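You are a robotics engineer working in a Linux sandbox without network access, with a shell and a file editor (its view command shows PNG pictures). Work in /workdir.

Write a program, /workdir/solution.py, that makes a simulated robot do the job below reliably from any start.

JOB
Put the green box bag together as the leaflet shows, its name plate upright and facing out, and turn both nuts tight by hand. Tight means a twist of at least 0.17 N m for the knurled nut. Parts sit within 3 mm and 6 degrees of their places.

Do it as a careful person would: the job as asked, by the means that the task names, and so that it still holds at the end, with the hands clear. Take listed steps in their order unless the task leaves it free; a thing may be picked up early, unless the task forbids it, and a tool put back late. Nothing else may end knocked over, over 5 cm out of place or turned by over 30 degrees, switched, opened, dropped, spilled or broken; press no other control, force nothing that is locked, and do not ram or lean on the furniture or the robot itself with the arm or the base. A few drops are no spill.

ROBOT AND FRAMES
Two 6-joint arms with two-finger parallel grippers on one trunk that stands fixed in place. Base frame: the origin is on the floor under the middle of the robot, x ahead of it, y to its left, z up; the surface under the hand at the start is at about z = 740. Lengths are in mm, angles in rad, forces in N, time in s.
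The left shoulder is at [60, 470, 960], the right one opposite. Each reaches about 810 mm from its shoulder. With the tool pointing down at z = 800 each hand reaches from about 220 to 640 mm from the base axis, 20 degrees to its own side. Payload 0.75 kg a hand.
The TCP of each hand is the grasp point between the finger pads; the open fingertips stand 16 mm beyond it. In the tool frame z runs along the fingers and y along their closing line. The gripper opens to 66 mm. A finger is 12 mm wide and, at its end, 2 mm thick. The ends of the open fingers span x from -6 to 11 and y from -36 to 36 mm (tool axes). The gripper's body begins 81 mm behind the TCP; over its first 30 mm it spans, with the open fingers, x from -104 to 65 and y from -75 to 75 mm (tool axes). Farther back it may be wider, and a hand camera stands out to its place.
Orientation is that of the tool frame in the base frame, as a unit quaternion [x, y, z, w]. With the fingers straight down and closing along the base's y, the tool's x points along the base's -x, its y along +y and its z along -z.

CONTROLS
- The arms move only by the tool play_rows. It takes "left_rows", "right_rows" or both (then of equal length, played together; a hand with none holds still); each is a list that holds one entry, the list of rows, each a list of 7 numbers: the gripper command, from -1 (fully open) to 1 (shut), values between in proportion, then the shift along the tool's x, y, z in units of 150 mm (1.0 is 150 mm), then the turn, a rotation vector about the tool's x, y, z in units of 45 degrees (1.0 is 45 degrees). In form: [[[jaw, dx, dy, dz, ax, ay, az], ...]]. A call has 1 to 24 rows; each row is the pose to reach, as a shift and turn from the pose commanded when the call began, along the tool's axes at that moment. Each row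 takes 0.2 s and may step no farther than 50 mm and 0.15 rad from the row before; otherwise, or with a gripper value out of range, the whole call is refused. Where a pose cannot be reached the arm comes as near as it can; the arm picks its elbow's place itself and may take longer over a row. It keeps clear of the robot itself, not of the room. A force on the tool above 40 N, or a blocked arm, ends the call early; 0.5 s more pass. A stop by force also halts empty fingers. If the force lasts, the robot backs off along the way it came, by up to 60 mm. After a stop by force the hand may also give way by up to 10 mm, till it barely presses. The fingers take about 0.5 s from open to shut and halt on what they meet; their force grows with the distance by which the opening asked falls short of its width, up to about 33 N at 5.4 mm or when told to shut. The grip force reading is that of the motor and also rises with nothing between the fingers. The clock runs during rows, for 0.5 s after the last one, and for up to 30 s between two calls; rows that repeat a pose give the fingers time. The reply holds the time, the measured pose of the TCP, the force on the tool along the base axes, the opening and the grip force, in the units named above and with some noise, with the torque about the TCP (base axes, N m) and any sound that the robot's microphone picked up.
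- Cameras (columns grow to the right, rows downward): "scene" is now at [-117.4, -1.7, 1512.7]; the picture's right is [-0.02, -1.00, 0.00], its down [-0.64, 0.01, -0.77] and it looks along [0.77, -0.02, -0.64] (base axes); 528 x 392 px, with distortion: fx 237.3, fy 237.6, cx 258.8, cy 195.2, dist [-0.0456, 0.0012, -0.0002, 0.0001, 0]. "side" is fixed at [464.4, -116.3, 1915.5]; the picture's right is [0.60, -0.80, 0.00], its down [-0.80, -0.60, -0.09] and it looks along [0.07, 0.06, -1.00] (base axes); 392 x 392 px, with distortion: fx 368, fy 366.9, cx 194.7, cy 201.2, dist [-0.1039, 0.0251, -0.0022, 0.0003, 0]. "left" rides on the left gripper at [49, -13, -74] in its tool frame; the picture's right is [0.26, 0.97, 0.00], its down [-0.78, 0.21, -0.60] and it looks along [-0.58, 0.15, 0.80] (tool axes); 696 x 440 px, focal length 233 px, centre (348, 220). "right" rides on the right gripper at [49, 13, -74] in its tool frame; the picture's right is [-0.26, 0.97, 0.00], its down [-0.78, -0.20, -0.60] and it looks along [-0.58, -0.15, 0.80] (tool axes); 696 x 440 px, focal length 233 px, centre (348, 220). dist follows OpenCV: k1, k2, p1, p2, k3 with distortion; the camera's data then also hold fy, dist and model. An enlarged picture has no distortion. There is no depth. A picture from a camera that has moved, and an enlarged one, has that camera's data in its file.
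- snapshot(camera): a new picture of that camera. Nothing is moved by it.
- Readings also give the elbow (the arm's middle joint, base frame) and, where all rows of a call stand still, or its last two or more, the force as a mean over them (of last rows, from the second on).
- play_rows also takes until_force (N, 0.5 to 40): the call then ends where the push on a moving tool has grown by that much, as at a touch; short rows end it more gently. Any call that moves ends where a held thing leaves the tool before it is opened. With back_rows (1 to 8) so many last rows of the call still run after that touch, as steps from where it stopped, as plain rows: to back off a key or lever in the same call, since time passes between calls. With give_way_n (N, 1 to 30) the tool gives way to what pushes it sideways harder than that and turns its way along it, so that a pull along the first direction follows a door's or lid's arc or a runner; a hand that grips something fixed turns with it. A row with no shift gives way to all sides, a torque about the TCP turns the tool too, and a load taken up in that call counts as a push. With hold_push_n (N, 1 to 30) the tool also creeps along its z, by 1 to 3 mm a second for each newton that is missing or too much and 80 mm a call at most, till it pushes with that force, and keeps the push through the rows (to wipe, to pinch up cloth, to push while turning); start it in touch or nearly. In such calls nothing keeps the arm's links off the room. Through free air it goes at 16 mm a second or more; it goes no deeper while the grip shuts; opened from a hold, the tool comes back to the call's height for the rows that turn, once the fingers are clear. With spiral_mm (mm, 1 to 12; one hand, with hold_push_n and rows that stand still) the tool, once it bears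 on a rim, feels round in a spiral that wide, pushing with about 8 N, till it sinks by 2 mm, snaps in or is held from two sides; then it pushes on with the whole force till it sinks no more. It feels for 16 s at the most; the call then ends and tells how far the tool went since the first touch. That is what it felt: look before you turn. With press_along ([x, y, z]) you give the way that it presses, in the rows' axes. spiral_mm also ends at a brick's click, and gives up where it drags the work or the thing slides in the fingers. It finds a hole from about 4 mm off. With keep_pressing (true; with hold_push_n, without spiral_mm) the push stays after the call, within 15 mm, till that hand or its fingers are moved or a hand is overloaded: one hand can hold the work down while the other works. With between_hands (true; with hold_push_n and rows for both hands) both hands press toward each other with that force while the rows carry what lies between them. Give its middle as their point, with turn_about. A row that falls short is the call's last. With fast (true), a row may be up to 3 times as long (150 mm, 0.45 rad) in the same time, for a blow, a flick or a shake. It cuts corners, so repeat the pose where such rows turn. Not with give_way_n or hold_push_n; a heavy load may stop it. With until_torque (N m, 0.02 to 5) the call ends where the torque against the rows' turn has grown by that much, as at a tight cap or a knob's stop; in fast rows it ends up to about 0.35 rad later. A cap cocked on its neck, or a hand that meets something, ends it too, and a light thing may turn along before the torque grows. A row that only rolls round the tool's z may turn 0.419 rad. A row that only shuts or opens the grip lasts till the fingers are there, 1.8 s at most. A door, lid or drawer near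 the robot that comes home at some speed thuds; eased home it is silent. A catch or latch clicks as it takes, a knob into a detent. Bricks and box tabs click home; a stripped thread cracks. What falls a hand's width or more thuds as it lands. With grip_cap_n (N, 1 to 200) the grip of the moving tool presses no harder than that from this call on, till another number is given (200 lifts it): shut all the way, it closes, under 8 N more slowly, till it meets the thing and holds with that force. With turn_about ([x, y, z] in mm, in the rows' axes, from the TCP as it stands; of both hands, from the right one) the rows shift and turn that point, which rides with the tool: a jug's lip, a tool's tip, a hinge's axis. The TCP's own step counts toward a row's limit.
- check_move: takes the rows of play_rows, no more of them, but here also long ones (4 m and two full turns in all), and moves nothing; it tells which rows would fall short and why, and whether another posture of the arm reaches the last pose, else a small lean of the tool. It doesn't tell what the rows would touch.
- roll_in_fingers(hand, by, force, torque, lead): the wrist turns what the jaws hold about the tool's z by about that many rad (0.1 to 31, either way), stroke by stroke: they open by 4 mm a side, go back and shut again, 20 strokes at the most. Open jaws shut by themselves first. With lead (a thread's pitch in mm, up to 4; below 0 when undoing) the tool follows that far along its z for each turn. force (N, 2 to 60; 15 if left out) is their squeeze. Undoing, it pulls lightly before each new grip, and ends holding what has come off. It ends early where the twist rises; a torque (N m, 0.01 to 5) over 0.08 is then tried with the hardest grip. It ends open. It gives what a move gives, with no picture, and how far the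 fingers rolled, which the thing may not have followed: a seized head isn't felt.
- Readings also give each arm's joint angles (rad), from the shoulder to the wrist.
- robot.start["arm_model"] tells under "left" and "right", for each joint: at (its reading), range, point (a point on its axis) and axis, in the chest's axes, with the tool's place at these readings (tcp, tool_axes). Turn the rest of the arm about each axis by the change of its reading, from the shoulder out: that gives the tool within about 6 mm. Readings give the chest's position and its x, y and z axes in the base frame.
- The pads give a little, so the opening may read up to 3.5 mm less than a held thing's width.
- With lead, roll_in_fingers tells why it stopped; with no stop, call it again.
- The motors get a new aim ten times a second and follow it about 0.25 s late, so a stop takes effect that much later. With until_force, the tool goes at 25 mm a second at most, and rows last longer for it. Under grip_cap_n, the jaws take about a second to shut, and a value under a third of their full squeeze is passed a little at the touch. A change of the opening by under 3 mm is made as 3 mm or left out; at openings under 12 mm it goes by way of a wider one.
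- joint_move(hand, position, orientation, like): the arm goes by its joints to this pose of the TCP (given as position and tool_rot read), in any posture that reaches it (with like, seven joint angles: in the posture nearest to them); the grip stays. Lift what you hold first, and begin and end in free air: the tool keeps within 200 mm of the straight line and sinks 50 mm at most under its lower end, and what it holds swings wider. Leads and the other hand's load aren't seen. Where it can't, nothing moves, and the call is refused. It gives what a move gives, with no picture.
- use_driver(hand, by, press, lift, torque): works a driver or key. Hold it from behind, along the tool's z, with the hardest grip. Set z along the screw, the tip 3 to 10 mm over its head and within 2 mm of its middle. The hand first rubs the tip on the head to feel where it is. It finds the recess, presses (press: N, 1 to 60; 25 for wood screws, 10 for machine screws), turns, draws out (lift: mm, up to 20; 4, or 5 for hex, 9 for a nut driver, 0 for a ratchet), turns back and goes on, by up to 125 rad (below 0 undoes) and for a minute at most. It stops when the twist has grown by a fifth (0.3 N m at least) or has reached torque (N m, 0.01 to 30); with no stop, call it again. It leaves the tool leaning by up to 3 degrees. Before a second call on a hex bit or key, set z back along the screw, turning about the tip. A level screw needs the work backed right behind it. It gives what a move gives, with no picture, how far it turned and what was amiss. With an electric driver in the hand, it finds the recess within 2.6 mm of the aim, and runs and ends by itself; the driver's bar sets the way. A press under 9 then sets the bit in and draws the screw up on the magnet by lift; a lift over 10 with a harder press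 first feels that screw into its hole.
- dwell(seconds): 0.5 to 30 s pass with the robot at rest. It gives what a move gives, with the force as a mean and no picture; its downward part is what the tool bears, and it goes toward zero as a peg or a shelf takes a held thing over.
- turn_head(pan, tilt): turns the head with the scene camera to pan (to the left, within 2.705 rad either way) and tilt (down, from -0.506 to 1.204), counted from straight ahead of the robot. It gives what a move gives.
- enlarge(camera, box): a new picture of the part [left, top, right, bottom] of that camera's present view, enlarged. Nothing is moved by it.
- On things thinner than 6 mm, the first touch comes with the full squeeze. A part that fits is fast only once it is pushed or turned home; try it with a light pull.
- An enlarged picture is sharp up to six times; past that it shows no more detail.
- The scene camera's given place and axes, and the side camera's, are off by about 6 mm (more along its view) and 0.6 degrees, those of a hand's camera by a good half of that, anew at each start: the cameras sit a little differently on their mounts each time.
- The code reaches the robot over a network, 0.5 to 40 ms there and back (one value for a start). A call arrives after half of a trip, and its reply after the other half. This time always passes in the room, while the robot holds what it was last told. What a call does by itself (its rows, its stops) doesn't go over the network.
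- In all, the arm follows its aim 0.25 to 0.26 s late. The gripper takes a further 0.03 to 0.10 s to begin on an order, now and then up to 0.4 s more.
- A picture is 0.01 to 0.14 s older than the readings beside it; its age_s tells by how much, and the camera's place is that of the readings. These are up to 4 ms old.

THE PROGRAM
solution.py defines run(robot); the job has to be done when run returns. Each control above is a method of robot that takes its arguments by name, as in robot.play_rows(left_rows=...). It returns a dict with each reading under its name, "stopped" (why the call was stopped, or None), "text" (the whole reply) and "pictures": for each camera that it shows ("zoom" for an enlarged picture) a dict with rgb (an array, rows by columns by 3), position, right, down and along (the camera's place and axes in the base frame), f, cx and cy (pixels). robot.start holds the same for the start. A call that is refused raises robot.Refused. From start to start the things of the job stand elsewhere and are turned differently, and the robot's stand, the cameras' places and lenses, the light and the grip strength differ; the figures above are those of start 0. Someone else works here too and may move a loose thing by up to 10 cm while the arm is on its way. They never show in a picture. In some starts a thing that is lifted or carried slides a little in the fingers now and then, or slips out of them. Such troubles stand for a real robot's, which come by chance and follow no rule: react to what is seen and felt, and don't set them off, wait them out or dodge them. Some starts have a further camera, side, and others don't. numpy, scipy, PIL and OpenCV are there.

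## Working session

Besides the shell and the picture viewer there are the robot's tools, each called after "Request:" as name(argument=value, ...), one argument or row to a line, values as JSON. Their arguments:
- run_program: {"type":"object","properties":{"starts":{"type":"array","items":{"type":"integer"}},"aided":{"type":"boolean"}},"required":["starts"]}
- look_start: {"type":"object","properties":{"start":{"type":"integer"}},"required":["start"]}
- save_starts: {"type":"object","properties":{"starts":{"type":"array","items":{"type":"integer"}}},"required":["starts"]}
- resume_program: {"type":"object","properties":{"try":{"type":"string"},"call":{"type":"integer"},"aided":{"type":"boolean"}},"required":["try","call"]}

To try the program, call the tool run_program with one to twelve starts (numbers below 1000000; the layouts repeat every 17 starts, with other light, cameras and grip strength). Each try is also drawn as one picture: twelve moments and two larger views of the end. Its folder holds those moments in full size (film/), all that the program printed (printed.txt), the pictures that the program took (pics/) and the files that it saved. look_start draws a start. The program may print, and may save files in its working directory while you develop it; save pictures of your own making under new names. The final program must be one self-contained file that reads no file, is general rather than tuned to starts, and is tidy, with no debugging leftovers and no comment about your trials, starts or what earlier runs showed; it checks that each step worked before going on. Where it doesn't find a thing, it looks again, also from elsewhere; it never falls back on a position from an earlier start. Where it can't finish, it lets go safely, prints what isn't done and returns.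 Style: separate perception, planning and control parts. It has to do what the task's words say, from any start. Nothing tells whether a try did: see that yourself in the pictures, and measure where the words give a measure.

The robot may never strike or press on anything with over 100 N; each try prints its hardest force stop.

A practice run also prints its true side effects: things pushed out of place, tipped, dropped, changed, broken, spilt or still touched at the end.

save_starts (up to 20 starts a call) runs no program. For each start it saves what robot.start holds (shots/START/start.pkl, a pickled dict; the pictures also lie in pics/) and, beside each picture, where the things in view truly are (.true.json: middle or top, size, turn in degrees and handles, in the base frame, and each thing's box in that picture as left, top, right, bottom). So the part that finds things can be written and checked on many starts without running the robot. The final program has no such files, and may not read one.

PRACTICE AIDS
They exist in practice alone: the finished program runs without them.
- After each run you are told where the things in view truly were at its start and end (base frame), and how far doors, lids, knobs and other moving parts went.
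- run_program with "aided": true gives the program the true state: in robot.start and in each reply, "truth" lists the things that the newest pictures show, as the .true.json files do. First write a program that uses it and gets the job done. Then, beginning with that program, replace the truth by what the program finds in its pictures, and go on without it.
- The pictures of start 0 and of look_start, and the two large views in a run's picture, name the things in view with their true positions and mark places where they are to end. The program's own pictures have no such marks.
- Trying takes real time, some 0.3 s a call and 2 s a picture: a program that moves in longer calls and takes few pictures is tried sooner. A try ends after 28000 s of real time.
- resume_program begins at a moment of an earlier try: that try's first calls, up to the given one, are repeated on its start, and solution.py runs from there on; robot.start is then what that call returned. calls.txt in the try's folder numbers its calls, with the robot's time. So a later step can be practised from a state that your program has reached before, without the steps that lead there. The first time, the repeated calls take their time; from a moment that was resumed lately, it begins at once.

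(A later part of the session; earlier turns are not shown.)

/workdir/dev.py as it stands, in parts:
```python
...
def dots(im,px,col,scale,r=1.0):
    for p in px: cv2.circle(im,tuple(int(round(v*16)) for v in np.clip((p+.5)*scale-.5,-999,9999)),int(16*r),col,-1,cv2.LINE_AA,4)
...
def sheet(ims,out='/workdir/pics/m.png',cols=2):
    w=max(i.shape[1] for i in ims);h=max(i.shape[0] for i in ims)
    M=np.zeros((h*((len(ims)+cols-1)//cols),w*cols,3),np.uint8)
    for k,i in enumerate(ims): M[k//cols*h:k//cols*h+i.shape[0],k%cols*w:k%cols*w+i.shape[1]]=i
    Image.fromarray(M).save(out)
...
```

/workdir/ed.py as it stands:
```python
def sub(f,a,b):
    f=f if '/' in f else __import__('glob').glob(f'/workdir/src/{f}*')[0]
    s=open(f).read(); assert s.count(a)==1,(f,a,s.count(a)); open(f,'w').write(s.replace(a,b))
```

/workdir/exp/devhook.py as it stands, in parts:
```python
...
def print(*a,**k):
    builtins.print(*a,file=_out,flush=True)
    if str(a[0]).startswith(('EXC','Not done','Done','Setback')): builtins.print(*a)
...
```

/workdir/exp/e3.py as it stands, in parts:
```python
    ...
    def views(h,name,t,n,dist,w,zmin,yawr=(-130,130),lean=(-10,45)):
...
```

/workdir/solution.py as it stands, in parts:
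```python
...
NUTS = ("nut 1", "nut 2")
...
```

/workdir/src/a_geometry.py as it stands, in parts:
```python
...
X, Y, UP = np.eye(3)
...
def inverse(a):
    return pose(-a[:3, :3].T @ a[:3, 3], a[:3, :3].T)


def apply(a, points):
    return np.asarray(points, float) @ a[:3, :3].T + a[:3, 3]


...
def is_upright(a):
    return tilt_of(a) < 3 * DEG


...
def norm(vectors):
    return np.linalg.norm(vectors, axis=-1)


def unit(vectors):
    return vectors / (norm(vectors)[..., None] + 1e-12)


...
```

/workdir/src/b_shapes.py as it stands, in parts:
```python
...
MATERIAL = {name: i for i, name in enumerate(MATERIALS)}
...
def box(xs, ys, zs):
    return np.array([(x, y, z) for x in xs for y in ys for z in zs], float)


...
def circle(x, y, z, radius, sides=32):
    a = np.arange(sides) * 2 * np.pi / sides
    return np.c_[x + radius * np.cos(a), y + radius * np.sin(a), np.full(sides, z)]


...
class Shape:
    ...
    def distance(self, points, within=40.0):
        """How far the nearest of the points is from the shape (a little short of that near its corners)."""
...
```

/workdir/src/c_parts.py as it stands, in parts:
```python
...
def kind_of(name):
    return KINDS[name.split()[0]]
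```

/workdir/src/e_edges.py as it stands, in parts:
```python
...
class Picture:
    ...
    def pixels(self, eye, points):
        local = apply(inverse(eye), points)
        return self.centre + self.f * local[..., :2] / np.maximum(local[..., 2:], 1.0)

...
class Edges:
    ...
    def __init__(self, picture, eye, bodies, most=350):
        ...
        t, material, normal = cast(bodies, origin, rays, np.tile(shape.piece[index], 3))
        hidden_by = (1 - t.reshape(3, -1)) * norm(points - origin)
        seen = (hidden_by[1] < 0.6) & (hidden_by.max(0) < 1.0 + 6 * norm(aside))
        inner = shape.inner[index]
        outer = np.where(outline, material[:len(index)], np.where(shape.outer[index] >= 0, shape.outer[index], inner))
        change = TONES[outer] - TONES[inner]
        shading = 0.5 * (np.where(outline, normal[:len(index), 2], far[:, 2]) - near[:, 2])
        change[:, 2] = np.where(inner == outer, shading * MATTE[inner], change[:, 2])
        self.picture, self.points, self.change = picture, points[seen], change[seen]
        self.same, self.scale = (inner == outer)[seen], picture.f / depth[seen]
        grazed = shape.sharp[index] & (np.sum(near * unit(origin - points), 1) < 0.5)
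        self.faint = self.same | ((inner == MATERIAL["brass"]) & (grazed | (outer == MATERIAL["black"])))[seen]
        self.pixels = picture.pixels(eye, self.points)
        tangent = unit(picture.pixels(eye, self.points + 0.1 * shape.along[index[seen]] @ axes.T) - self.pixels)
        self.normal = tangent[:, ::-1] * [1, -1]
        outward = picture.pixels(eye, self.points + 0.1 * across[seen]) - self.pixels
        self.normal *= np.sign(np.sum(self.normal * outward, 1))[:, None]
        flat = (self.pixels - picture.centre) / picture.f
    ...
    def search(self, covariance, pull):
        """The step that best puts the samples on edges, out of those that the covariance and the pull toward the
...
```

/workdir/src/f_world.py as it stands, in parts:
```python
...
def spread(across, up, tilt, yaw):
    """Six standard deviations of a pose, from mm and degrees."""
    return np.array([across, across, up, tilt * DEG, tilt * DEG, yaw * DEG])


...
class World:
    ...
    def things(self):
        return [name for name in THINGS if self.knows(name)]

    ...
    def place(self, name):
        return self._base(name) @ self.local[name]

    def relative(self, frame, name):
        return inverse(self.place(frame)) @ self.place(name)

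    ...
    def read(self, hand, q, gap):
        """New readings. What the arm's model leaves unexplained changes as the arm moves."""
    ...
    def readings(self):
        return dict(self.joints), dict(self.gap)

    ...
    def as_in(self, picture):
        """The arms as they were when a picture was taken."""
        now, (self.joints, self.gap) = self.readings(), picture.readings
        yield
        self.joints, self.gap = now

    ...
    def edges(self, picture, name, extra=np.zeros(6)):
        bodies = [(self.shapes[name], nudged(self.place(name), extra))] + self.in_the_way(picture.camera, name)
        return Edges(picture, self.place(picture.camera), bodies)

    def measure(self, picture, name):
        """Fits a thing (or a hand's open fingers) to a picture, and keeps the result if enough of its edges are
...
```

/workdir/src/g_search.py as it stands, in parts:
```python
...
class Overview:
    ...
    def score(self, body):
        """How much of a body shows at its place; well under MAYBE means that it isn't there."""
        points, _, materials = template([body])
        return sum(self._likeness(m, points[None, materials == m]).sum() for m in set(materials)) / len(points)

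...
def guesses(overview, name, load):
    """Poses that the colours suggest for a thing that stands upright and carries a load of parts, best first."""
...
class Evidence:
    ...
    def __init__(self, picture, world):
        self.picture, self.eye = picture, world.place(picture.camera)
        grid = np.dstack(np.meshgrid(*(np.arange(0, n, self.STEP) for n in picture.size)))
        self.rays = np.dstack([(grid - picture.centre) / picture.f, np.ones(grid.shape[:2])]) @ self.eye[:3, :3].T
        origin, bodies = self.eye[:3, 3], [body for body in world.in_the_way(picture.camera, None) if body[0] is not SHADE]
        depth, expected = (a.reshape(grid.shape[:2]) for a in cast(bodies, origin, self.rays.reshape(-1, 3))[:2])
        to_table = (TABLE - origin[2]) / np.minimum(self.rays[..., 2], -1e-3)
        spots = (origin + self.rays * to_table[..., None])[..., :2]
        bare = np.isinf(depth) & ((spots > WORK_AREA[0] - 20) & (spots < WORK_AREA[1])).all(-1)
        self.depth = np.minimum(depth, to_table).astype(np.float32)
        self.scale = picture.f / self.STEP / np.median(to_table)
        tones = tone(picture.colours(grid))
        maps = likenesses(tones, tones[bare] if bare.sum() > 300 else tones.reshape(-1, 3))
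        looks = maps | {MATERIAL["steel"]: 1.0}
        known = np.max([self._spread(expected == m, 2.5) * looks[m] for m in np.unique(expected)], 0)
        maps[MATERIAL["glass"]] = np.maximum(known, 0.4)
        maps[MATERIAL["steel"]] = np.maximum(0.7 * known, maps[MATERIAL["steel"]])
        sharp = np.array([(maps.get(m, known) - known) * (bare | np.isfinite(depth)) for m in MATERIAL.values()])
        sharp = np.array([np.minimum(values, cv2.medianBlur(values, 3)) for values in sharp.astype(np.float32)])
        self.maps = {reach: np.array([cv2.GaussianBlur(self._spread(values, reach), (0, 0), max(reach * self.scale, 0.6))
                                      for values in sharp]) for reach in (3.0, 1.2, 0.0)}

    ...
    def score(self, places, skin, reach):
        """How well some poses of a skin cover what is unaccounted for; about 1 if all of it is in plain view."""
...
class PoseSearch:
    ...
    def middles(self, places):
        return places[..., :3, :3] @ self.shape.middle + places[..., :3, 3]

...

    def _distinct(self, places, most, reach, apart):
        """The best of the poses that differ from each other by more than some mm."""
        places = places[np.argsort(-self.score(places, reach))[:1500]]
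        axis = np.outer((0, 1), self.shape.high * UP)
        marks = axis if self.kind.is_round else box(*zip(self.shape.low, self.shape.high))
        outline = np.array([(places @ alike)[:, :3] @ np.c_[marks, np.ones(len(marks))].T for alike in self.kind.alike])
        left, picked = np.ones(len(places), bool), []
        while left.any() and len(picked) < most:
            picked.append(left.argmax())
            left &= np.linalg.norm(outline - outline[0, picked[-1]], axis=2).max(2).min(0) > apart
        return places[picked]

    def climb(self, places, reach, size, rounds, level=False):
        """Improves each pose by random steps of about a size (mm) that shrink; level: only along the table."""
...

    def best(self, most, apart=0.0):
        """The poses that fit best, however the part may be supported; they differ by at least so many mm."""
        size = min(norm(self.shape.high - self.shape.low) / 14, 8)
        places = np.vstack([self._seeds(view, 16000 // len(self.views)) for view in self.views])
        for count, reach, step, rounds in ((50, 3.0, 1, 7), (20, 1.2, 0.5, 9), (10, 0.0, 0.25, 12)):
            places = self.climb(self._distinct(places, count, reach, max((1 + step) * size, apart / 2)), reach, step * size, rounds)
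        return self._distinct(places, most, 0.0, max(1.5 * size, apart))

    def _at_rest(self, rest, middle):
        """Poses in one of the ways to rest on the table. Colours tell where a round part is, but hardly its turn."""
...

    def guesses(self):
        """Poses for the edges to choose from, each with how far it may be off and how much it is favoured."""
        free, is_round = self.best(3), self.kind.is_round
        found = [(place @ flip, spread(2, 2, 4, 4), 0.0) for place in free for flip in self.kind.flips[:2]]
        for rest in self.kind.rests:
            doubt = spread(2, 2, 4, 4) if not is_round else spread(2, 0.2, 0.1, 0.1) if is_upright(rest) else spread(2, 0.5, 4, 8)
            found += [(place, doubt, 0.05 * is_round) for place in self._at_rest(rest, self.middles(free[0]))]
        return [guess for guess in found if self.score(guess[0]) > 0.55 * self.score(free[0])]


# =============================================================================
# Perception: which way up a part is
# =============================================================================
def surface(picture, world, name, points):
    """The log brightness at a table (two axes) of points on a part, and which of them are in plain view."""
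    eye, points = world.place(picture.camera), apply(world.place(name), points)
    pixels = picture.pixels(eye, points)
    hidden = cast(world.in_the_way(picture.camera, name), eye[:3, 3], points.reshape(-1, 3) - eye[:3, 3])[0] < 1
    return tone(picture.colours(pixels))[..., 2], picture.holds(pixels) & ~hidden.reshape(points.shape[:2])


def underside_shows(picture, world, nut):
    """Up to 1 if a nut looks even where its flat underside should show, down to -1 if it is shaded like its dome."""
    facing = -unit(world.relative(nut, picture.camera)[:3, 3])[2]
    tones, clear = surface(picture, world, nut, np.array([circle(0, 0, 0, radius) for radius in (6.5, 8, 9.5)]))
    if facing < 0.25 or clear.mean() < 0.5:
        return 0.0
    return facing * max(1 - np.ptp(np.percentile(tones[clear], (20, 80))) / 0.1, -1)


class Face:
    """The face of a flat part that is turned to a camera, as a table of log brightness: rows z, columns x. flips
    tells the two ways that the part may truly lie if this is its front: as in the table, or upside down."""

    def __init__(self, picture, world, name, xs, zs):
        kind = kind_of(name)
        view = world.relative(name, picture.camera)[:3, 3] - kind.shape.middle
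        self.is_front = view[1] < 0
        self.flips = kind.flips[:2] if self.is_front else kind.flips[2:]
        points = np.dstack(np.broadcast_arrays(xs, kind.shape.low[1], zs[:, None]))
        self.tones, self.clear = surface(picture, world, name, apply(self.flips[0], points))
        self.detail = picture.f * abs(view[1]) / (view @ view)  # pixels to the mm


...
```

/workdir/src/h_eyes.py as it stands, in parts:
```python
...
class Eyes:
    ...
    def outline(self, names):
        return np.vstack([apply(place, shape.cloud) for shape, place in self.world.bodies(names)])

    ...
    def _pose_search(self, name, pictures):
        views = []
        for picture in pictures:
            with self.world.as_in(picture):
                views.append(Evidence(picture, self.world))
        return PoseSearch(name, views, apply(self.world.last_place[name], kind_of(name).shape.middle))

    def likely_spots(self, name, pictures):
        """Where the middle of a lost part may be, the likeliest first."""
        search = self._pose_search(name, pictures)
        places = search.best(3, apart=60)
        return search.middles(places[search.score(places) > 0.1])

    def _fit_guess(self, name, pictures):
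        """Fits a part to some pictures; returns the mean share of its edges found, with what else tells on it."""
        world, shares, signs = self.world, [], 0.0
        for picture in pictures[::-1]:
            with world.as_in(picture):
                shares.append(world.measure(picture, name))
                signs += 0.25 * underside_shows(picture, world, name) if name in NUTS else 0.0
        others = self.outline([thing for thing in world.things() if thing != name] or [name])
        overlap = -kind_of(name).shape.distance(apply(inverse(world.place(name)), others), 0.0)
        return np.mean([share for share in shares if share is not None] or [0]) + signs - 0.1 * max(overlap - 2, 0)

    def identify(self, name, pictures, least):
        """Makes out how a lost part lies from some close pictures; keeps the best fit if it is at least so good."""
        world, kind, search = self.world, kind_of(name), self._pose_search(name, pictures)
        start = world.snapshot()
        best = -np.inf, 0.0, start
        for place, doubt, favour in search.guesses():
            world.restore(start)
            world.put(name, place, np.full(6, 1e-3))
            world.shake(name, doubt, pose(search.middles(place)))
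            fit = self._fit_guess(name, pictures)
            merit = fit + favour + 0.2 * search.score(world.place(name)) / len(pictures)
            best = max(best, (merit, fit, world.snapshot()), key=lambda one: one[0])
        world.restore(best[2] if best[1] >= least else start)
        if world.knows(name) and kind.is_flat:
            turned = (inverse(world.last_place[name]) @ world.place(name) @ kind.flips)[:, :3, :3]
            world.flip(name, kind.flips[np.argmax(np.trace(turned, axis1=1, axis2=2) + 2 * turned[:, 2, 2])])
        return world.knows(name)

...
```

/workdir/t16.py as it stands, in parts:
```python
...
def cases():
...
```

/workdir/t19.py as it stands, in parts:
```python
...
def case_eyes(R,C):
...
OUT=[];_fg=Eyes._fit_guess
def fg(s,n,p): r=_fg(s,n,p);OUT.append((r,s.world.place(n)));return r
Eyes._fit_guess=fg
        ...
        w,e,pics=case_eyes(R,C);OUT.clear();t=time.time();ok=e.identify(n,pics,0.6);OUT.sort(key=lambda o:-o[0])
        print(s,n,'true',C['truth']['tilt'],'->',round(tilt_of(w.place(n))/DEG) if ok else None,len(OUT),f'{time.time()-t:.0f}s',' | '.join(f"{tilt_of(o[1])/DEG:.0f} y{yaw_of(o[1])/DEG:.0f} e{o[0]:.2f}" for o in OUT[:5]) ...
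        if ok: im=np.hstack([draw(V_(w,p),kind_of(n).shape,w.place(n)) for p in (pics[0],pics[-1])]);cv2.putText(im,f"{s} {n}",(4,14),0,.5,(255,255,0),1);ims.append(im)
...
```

```bash
cd /workdir && PYTHONPATH=. python3 - <<'E'
from ed import sub
s=open('src/g_search.py').read()
a=s.index('def underside_shows');b=s.index('class Face:')
s=s[:a]+'''def hole_shows(picture, world, nut):
    """Up to 1 if a nut is dark where its hole should show, down to -1 if it isn't."""
    facing = -unit(world.relative(nut, picture.camera)[:3, 3])[2]
    tones, clear = surface(picture, world, nut, np.array([circle(0, 0, 0, radius) for radius in (2, 3.7, 5.5, 7)]))
    if facing < 0.25 or clear.mean() < 0.6:
        return 0.0
    return facing * np.clip((np.median(tones[2:]) - np.median(tones[:2], 1).min()) / 0.45 - 1, -1, 1)


'''+s[b:]
open('src/g_search.py','w').write(s)
sub('e','''        self.picture, self.points, self.change = picture, points[seen], change[seen]
''','''        self.picture, self.points, self.change, self.extent = picture, points[seen], change[seen], spacing * seen.sum()
''')
sub('h','''        """Fits a part to some pictures; returns the mean share of its edges found, with what else tells on it."""
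        world, shares, signs = self.world, [], 0.0
        for picture in pictures[::-1]:
            with world.as_in(picture):
                shares.append(world.measure(picture, name))
                signs += 0.25 * underside_shows(picture, world, name) if name in NUTS else 0.0
        others = self.outline([thing for thing in world.things() if thing != name] or [name])
        overlap = -kind_of(name).shape.distance(apply(inverse(world.place(name)), others), 0.0)
        return np.mean([share for share in shares if share is not None] or [0]) + signs - 0.1 * max(overlap - 2, 0)
''','''        """Fits a part to some pictures; returns the mean share of its edges that are there, and what else speaks
        for the fit: that it explains many edges, and that it cuts into nothing."""
        world, shares, extent, signs = self.world, [], 1.0, 0.0
        for picture in pictures[::-1]:
            with world.as_in(picture):
                share = world.measure(picture, name)
                if share is not None:
                    shares, extent = shares + [share], extent + share * world.edges(picture, name).extent
                signs += 0.15 * hole_shows(picture, world, name) if name in NUTS else 0.0
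        others = self.outline([thing for thing in world.things() if thing != name] or [name])
        overlap = -kind_of(name).shape.distance(apply(inverse(world.place(name)), others), -2.0) - 2
        return np.mean(shares or [0.0]), signs + 0.15 * np.log(extent) - 0.05 * overlap
''')
sub('h','''            fit = self._fit_guess(name, pictures)
            merit = fit + favour + 0.2 * search.score(world.place(name)) / len(pictures)
''','''            fit, signs = self._fit_guess(name, pictures)
            merit = fit + signs + favour + 0.2 * search.score(world.place(name)) / len(pictures)
''')
sub('./t19.py',"OUT.append((r,s.world.place(n)))","OUT.append((sum(r),s.world.place(n),r[0]))")
sub('./t19.py',"e{o[0]:.2f}","m{o[0]:.2f} e{o[2]:.2f}")
sub('./t19.py',"OUT[:5]","OUT[:4]")
E
python3 t19.py 3 lining nut handle washer
```

```text
1 nut 1 true 86 -> 89 37 6s 89 y116 m1.97 e0.97 | 86 y118 m1.97 e0.98 | 86 y117 m1.97 e0.97 | 90 y117 m1.96 e0.95
1 nut 2 true 0 -> 0 37 5s 2 y155 m1.91 e0.99 | 0 y-0 m1.89 e0.97 | 85 y123 m1.66 e0.72 | 179 y-24 m1.63 e0.91
1 washer 1 true 0 -> 0 5 2s 0 y0 m1.94 e0.90 | 1 y160 m1.93 e0.89 | 0 y72 m1.93 e0.89 | 179 y-20 m1.91 e0.89
1 washer 2 true 0 -> 0 7 2s 0 y105 m1.95 e0.91 | 0 y-156 m1.94 e0.90 | 0 y-0 m1.93 e0.90 | 180 y-75 m1.91 e0.89
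1 handle true 0 -> 0 4 3s 0 y-53 m2.07 e0.96 | 0 y-52 m2.07 e0.96 | 0 y-52 m2.07 e0.96 | 0 y-52 m2.06 e0.96
1 lining true 90 -> 90 13 3s 90 y93 m2.03 e0.99 | 90 y93 m2.03 e0.99 | 90 y93 m2.03 e0.99 | 90 y-87 m1.94 e0.85
2 nut 1 true 86 -> 85 24 4s 85 y35 m1.91 e0.96 | 85 y-9 m1.91 e0.96 | 85 y-9 m1.90 e0.96 | 111 y-16 m1.66 e0.73
2 nut 2 true 86 -> 85 29 5s 85 y104 m2.00 e0.96 | 85 y104 m2.00 e0.96 | 94 y9 m1.65 e0.80 | 96 y-168 m1.65 e0.76
2 washer 1 true 0 -> 0 13 3s 0 y120 m1.94 e0.90 | 0 y-167 m1.93 e0.89 | 0 y-0 m1.92 e0.89 | 179 y-60 m1.90 e0.89
2 washer 2 true 0 -> 0 7 2s 1 y-5 m1.95 e0.91 | 0 y-0 m1.95 e0.91 | 0 y114 m1.95 e0.91 | 0 y92 m1.94 e0.91
2 handle true 96 -> 95 3 3s 95 y-104 m2.05 e0.93 | 95 y-104 m2.05 e0.93 | 95 y-104 m2.05 e0.93
2 lining true 0 -> 1 14 3s 0 y85 m2.10 e0.96 | 1 y85 m2.09 e0.96 | 179 y-95 m2.05 e0.99 | 179 y-95 m2.01 e0.96
4 nut 1 true 0 -> 0 37 6s 0 y0 m1.91 e0.98 | 3 y-155 m1.90 e0.97 | 1 y-174 m1.88 e0.96 | 83 y-67 m1.64 e0.76
4 nut 2 true 0 -> None 8 2s 86 y96 m0.82 e0.52 | 160 y-85 m0.80 e0.49 | 163 y24 m0.79 e0.49 | 86 y0 m0.78 e0.52
4 washer 1 true 180 -> 89 18 2s 91 y-105 m1.27 e0.62 | 152 y10 m1.22 e0.58 | 90 y81 m1.20 e0.58 | 28 y110 m1.19 e0.55
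4 washer 2 true 180 -> 0 8 2s 1 y-16 m1.95 e0.95 | 0 y-174 m1.94 e0.94 | 0 y-0 m1.93 e0.93 | 179 y164 m1.92 e0.95
4 handle true 2 -> 2 4 3s 2 y83 m2.00 e0.91 | 2 y83 m1.99 e0.90 | 2 y83 m1.99 e0.89 | 2 y83 m1.98 e0.89
4 lining true 0 -> 0 8 5s 0 y36 m2.21 e0.97 | 180 y36 m2.14 e0.99 | 0 y41 m1.56 e0.44 | 59 y-143 m1.46 e0.36
7 nut 2 true 163 -> 163 36 5s 163 y129 m2.23 e0.96 | 164 y-176 m2.23 e0.96 | 163 y148 m2.22 e0.96 | 163 y-39 m2.22 e0.96
7 washer 1 true 0 -> 0 5 2s 0 y-145 m1.93 e0.88 | 0 y79 m1.92 e0.88 | 0 y0 m1.92 e0.88 | 179 y35 m1.89 e0.87
7 washer 2 true 0 -> 0 8 2s 1 y9 m1.93 e0.89 | 0 y-0 m1.91 e0.88 | 0 y-1 m1.91 e0.88 | 0 y106 m1.91 e0.87
7 handle true 102 -> 103 4 2s 103 y0 m2.07 e0.97 | 103 y0 m2.07 e0.97 | 103 y0 m2.06 e0.97 | 103 y-0 m2.04 e0.92
7 lining true 75 -> 105 10 6s 75 y88 m2.01 e0.94 | 105 y-92 m1.99 e0.90 | 105 y-93 m1.99 e0.90 | 88 y-96 m1.57 e0.52
8 nut 1 true 163 -> 163 37 5s 163 y-38 m2.12 e0.90 | 162 y-20 m2.12 e0.90 | 162 y1 m2.04 e0.86 | 166 y-57 m2.03 e0.86
8 nut 2 true 0 -> 0 37 5s 5 y-178 m1.82 e0.90 | 0 y0 m1.81 e0.89 | 83 y45 m1.59 e0.65 | 83 y-74 m1.57 e0.71
8 washer 1 true 0 -> 0 7 2s 0 y88 m1.95 e0.90 | 0 y0 m1.95 e0.89 | 0 y-77 m1.94 e0.89 | 180 y-91 m1.92 e0.89
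8 washer 2 true 0 -> 0 7 2s 0 y-0 m1.97 e0.91 | 0 y103 m1.97 e0.91 | 1 y174 m1.96 e0.91 | 180 y-77 m1.94 e0.91
8 handle true 0 -> 0 4 2s 0 y87 m2.13 e0.97 | 0 y-93 m2.13 e0.97 | 0 y87 m2.13 e0.97 | 0 y87 m2.12 e0.97
8 lining true 8 -> 171 12 3s 171 y90 m2.01 e0.99 | 94 y89 m1.76 e0.75 | 93 y89 m1.74 e0.74 | 96 y91 m1.71 e0.72
10 nut 1 true 86 -> 88 27 4s 88 y121 m1.66 e0.83 | 100 y90 m1.59 e0.70 | 89 y122 m1.53 e0.72 | 88 y127 m1.51 e0.71
10 washer 1 true 0 -> None 6 2s 162 y-35 m1.07 e0.28 | 168 y-33 m1.05 e0.27 | 18 y145 m1.04 e0.24 | 16 y147 m1.04 e0.24
10 washer 2 true 0 -> 0 10 2s 0 y0 m1.93 e0.89 | 0 y151 m1.93 e0.89 | 0 y174 m1.93 e0.89 | 180 y-29 m1.90 e0.88
10 handle true 94 -> 94 4 3s 94 y-32 m2.00 e0.90 | 94 y-32 m2.00 e0.90 | 89 y-33 m1.84 e0.77 | 88 y151 m1.64 e0.59
10 lining true 5 -> 176 9 5s 176 y-80 m1.68 e0.69 | 176 y100 m1.68 e0.69 | 68 y-86 m1.53 e0.54 | 63 y-86 m1.36 e0.43
```

```bash
cd /workdir && PYTHONPATH=. python3 - <<'E'
from ed import sub
s=open('src/g_search.py').read()
a=s.index('    def guesses(self):');b=s.index('# ====',a)
s=s[:a]+'''    def guesses(self):
        """Poses for the edges to choose from, each with how far it may be off and how much it is favoured."""
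        kind, free = self.kind, list(self.best(3))
        resting = [place for rest in kind.rests for place in self._at_rest(rest, self.middles(free[0]))]
        found = [(place @ flip, spread(2, 2, 4, 4), 0.0) for place in free + resting * (not kind.is_round)
                 for flip in kind.flips[:1 if kind.is_flat else 2]]
        found += [(place, spread(2, 0.2, 0.1, 0.1) if is_upright(place) else spread(2, 0.5, 4, 8), 0.05)
                  for place in resting * kind.is_round]
        return [guess for guess in found if self.score(guess[0]) > 0.55 * self.score(free[0])]


'''+s[b:]
open('src/g_search.py','w').write(s)
sub('h','''            merit = fit + signs + favour + 0.2 * search.score(world.place(name)) / len(pictures)
''','''            merit = fit + signs + favour + 0.2 * search.score(world.place(name)) / len(pictures) + 0.02 * place[2, 2]
''')
E
python3 t19.py 3 lining | cut -c1-150
cat > t21.py <<'E'
from t19 import *
for s,R,C in cases():
    n=C['name']
    w,e,pics=case_eyes(R,C);ov=[R.picture(C['call']+k) for k in (1,2)]
    for p in ov: p.readings=w.readings()
    t=time.time();sp=e.likely_spots(n,ov)
    print(s,n,[int(norm(x-C['truth']['centre'])) for x in sp],f'{time.time()-t:.0f}s',end='; ')
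E
python3 t21.py
```

```text
1 lining true 90 -> 90 18 3s 90 y93 m2.03 e0.99 | 90 y93 m2.03 e0.99 | 90 y93 m2.03 e0.99 | 90 y93 m2.03 e0.99
2 lining true 0 -> 1 21 4s 0 y85 m2.10 e0.96 | 1 y85 m2.09 e0.96 | 1 y85 m2.09 e0.96 | 1 y85 m2.09 e0.96
4 lining true 0 -> 0 12 7s 0 y-144 m2.21 e0.97 | 0 y36 m2.21 e0.97 | 180 y36 m2.14 e0.99 | 180 y-144 m2.13 e0.98
7 lining true 75 -> 105 13 7s 75 y88 m2.01 e0.94 | 105 y-92 m1.99 e0.90 | 105 y-93 m1.99 e0.90 | 76 y87 m1.77 e0.74
8 lining true 8 -> 171 14 3s 171 y90 m2.01 e0.99 | 94 y89 m1.76 e0.75 | 93 y89 m1.74 e0.74 | 96 y90 m1.72 e0.73
10 lining true 5 -> 176 9 4s 176 y-80 m1.68 e0.69 | 176 y100 m1.68 e0.69 | 68 y-86 m1.53 e0.54 | 63 y-86 m1.36 e0.43
1 mirror [217, 213, 207] 2s; 1 plate [10, 10] 1s; 1 divider 1 [9, 23, 35] 2s; 1 divider 2 [8, 7, 33] 1s; 1 nut 1 [7, 173, 87] 1s; 1 nut 2 [7, 58, 108] 1s; 1 washer 1 [227, 226, 246] 1s; 1 washer 2 [129, 203] 1s; 1 rim [11, 13, 33] 1s; 1 handle [8, 111, 61] 2s; 1 lining [28, 30, 27] 2s; 2 mirror [322, 305, 311] 2s; 2 plate [14, 9] 2s; 2 divider 1 [10, 9, 31] 1s; 2 nut 1 [178, 9, 158] 1s; 2 nut 2 [9, 69, 127] 1s; 2 washer 1 [11, 97] 1s; 2 washer 2 [9, 75, 157] 1s; 2 rim [11, 25, 37] 1s; 2 handle [11, 26, 36] 1s; 2 lining [39, 6, 23] 1s; 4 mirror [352, 353, 39] 2s; 4 plate [8, 10] 1s; 4 divider 1 [12, 13, 59] 1s; 4 divider 2 [19, 9, 37] 1s; 4 nut 1 [13, 72, 132] 1s; 4 nut 2 [142, 165, 227] 1s; 4 washer 1 [186, 225] 1s; 4 washer 2 [257, 250] 1s; 4 rim [21, 15, 42] 1s; 4 handle [12, 23, 49] 1s; 4 lining [43, 67, 64] 1s; 7 divider 1 [7, 6, 56] 1s; 7 divider 2 [6, 13, 29] 1s; 7 nut 2 [10, 59, 118] 1s; 7 washer 1 [155, 149, 173] 1s; 7 washer 2 [169, 159, 148] 1s; 7 rim [4, 38, 32] 1s; 7 handle [5, 58, 130] 1s; 7 lining [8, 29, 46] 1s; 8 mirror [274, 277] 2s; 8 plate [5, 15] 1s; 8 divider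 1 [10, 9, 28] 1s; 8 divider 2 [12, 31, 23] 1s; 8 nut 1 [11, 81] 1s; 8 nut 2 [8, 67, 61] 1s; 8 washer 1 [197, 204, 227] 1s; 8 washer 2 [300, 297] 1s; 8 rim [7, 33, 62] 1s; 8 handle [7, 31, 20] 1s; 8 lining [19, 62, 42] 1s; 10 mirror [12, 18, 14] 2s; 10 plate [11, 18] 1s; 10 divider 1 [9, 14, 42] 1s; 10 divider 2 [145, 145, 134] 1s; 10 nut 1 [288, 243] 1s; 10 washer 1 [85, 142, 123] 1s; 10 washer 2 [265, 381, 279] 1s; 10 rim [8, 8, 34] 1s; 10 handle [60, 7, 44] 1s; 10 lining [13, 62, 53] 1s; 
```

```bash
cd /workdir && cat > t22.py <<'E'
from t19 import *
ims=[]
for s,R,C in cases():
    n=C['name']
    if n!='mirror': continue
    w,e,pics=case_eyes(R,C);ov=[R.picture(C['call']+k) for k in (1,2)]
    for p in ov: p.readings=w.readings()
    S=e._pose_search(n,ov);B=S.best(3,60);e.identify(n,pics,.6);print(s,S.score(B),S.middles(B)[0],'true',S.score(w.place(n)))
    v=S.views[0];im=np.clip(v.picture.smooth,0,255).astype(np.uint8)
    for b in B[:1]: dots(im,v.picture.pixels(v.eye,apply(b,S.shape.at)),(0,255,255),1,.6)
    m=cv2.resize(np.clip(128+127*v.maps[0.0][MATERIAL['steel']],0,255).astype(np.uint8),im.shape[1::-1])
    ims.append(cv2.resize(np.hstack([im,np.dstack([m]*3)]),None,fx=.65,fy=.65,interpolation=cv2.INTER_AREA))
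sheet(ims,cols=2)
E
python3 t22.py
```

```text
1 [0.39 0.39 0.28] [222.22  -5.78 774.06] true 0.15445743997508374
2 [0.32 0.3  0.21] [222.14  -7.7  777.7 ] true 0.08764858673619472
4 [0.16 0.15 0.12] [221.59 -16.07 776.01] true 0.06585319042220249
8 [0.34 0.33 0.1 ] [222.45  -5.64 774.1 ] true 0.03326574363409577
10 [0.45 0.43 0.41] [558.01 213.65 755.33] true 0.4095619351662538
```

View /workdir/pics/m.png

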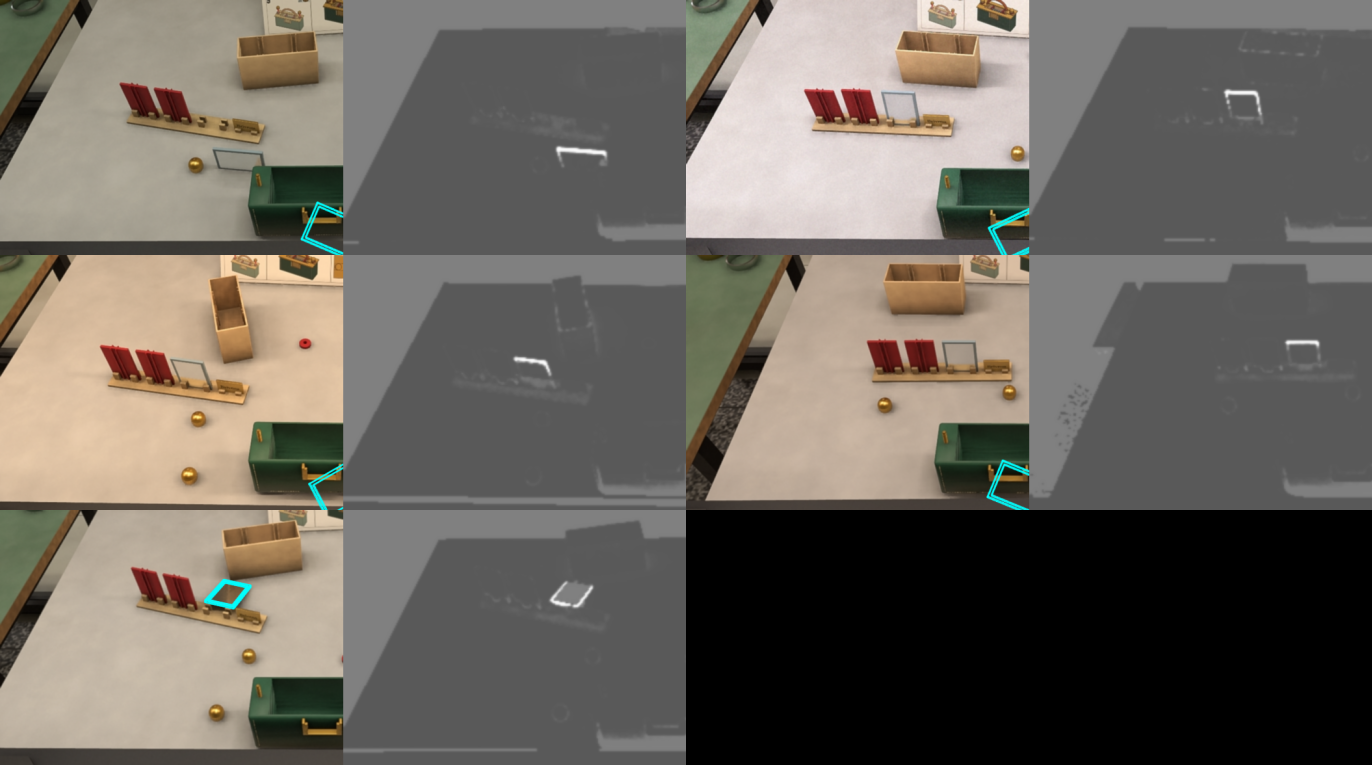

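```bash
cd /workdir && PYTHONPATH=. python3 - <<'E'
from ed import sub
sub('g','''        maps[MATERIAL["glass"]] = np.maximum(known, 0.4)
''','''        maps[MATERIAL["glass"]] = np.maximum(known, 0.3 * (tones[..., 2] > np.median(tones[..., 2]) - 0.75))
''')
sub('g','''    def best(self, most, apart=0.0):
        """The poses that fit best, however the part may be supported; they differ by at least so many mm."""''','''    def best(self, most, by_middle=False):
        """The poses that fit best, however the part may be supported; by_middle: each at a spot of its own."""''')
sub('g','''        size = min(norm(self.shape.high - self.shape.low) / 14, 8)
''','''        size, spots = min(norm(self.shape.high - self.shape.low) / 14, 8), self.shape.middle[None] if by_middle else None
''')
sub('g','''            places = self.climb(self._distinct(places, count, reach, max((1 + step) * size, apart / 2)), reach, step * size, rounds)
        return self._distinct(places, most, 0.0, max(1.5 * size, apart))
''','''            places = self.climb(self._distinct(places, count, reach, (1 + step) * size, spots), reach, step * size, rounds)
        return self._distinct(places, most, 0.0, 50 if by_middle else 1.5 * size, spots)
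''')
sub('g','''    def _distinct(self, places, most, reach, apart):
        """The best of the poses that differ from each other by more than some mm."""
        places = places[np.argsort(-self.score(places, reach))[:1500]]
        axis = np.outer((0, 1), self.shape.high * UP)
        marks = axis if self.kind.is_round else box(*zip(self.shape.low, self.shape.high))
''','''    def _distinct(self, places, most, reach, apart, marks=None):
        """The best of the poses that differ by more than some mm at some marks (if none: at the part's ends)."""
        places = places[np.argsort(-self.score(places, reach))[:1500]]
        if marks is None:
            axis = np.outer((0, 1), self.shape.high * UP)
            marks = axis if self.kind.is_round else box(*zip(self.shape.low, self.shape.high))
''')
sub('h','''        places = search.best(3, apart=60)
        return search.middles(places[search.score(places) > 0.1])
''','''        places = search.best(3, by_middle=True)
        scores = search.score(places, 1.2)
        return search.middles(places[scores > max(0.4 * scores.max(), 0.05)])
''')
sub('./t22.py',"S.best(3,60)","S.best(3,True)")
sub('./t22.py',"S.score(B)","S.score(B),S.score(B,1.2)")
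E
python3 t22.py; python3 t21.py
```

```text
1 [0.15 0.12] [0.15 0.12] [359.48 161.19 779.14] true 0.1451988461933348
2 [0.15 0.09 0.09] [0.15 0.09 0.09] [471.38 224.86 786.39] true 0.0897500185992959
4 [0.11] [0.11] [453.91 279.08 776.44] true 0.057999662425643236
8 [0.1  0.06] [0.1  0.06] [506.25 126.98 771.05] true 0.02684370789536956
10 [0.3  0.23] [0.3  0.23] [575.1  210.52 747.71] true 0.29553620631751526
1 mirror [12, 62] 2s; 1 plate [14, 43] 2s; 1 divider 1 [39] 2s; 1 divider 2 [8, 53, 114] 2s; 1 nut 1 [8, 54] 2s; 1 nut 2 [9] 2s; 1 washer 1 [226, 224] 2s; 1 washer 2 [129, 164] 2s; 1 rim [15, 52, 119] 2s; 1 handle [9, 117, 58] 2s; 1 lining [27] 2s; 2 mirror [19, 84, 136] 2s; 2 plate [12, 46] 1s; 2 divider 1 [10, 49, 123] 2s; 2 nut 1 [186, 12] 2s; 2 nut 2 [10] 2s; 2 washer 1 [11, 53] 2s; 2 washer 2 [9, 52] 2s; 2 rim [13, 45, 120] 2s; 2 handle [11, 62] 1s; 2 lining [27, 35] 1s; 4 mirror [27] 2s; 4 plate [7, 80] 2s; 4 divider 1 [11, 59, 114] 1s; 4 divider 2 [10, 65, 129] 1s; 4 nut 1 [12, 67] 2s; 4 nut 2 [144] 2s; 4 washer 1 [186] 2s; 4 washer 2 [254] 2s; 4 rim [13, 62, 130] 2s; 4 handle [9, 54] 1s; 4 lining [38, 94, 29] 1s; 7 divider 1 [6, 54, 106] 2s; 7 divider 2 [7, 52, 103] 2s; 7 nut 2 [10] 1s; 7 washer 1 [154, 146, 167] 1s; 7 washer 2 [169, 148, 160] 1s; 7 rim [8, 59, 123] 1s; 7 handle [5, 71, 129] 1s; 7 lining [11, 48] 1s; 8 mirror [44, 97] 2s; 8 plate [9, 59] 2s; 8 divider 1 [13, 58, 98] 1s; 8 divider 2 [12, 65] 1s; 8 nut 1 [12] 2s; 8 nut 2 [7] 2s; 8 washer 1 [196, 207] 2s; 8 washer 2 [300, 297] 2s; 8 rim [7, 83, 138] 2s; 8 handle [8, 100] 1s; 8 lining [24, 66, 79] 2s; 10 mirror [29, 48] 2s; 10 plate [18, 39] 2s; 10 divider 1 [12, 108] 1s; 10 divider 2 [143, 10, 53] 1s; 10 nut 1 [289, 247] 2s; 10 washer 1 [91, 142] 2s; 10 washer 2 [264, 381] 1s; 10 rim [9, 65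, 128] 1s; 10 handle [60, 7, 62] 1s; 10 lining [12, 59] 1s; 
```

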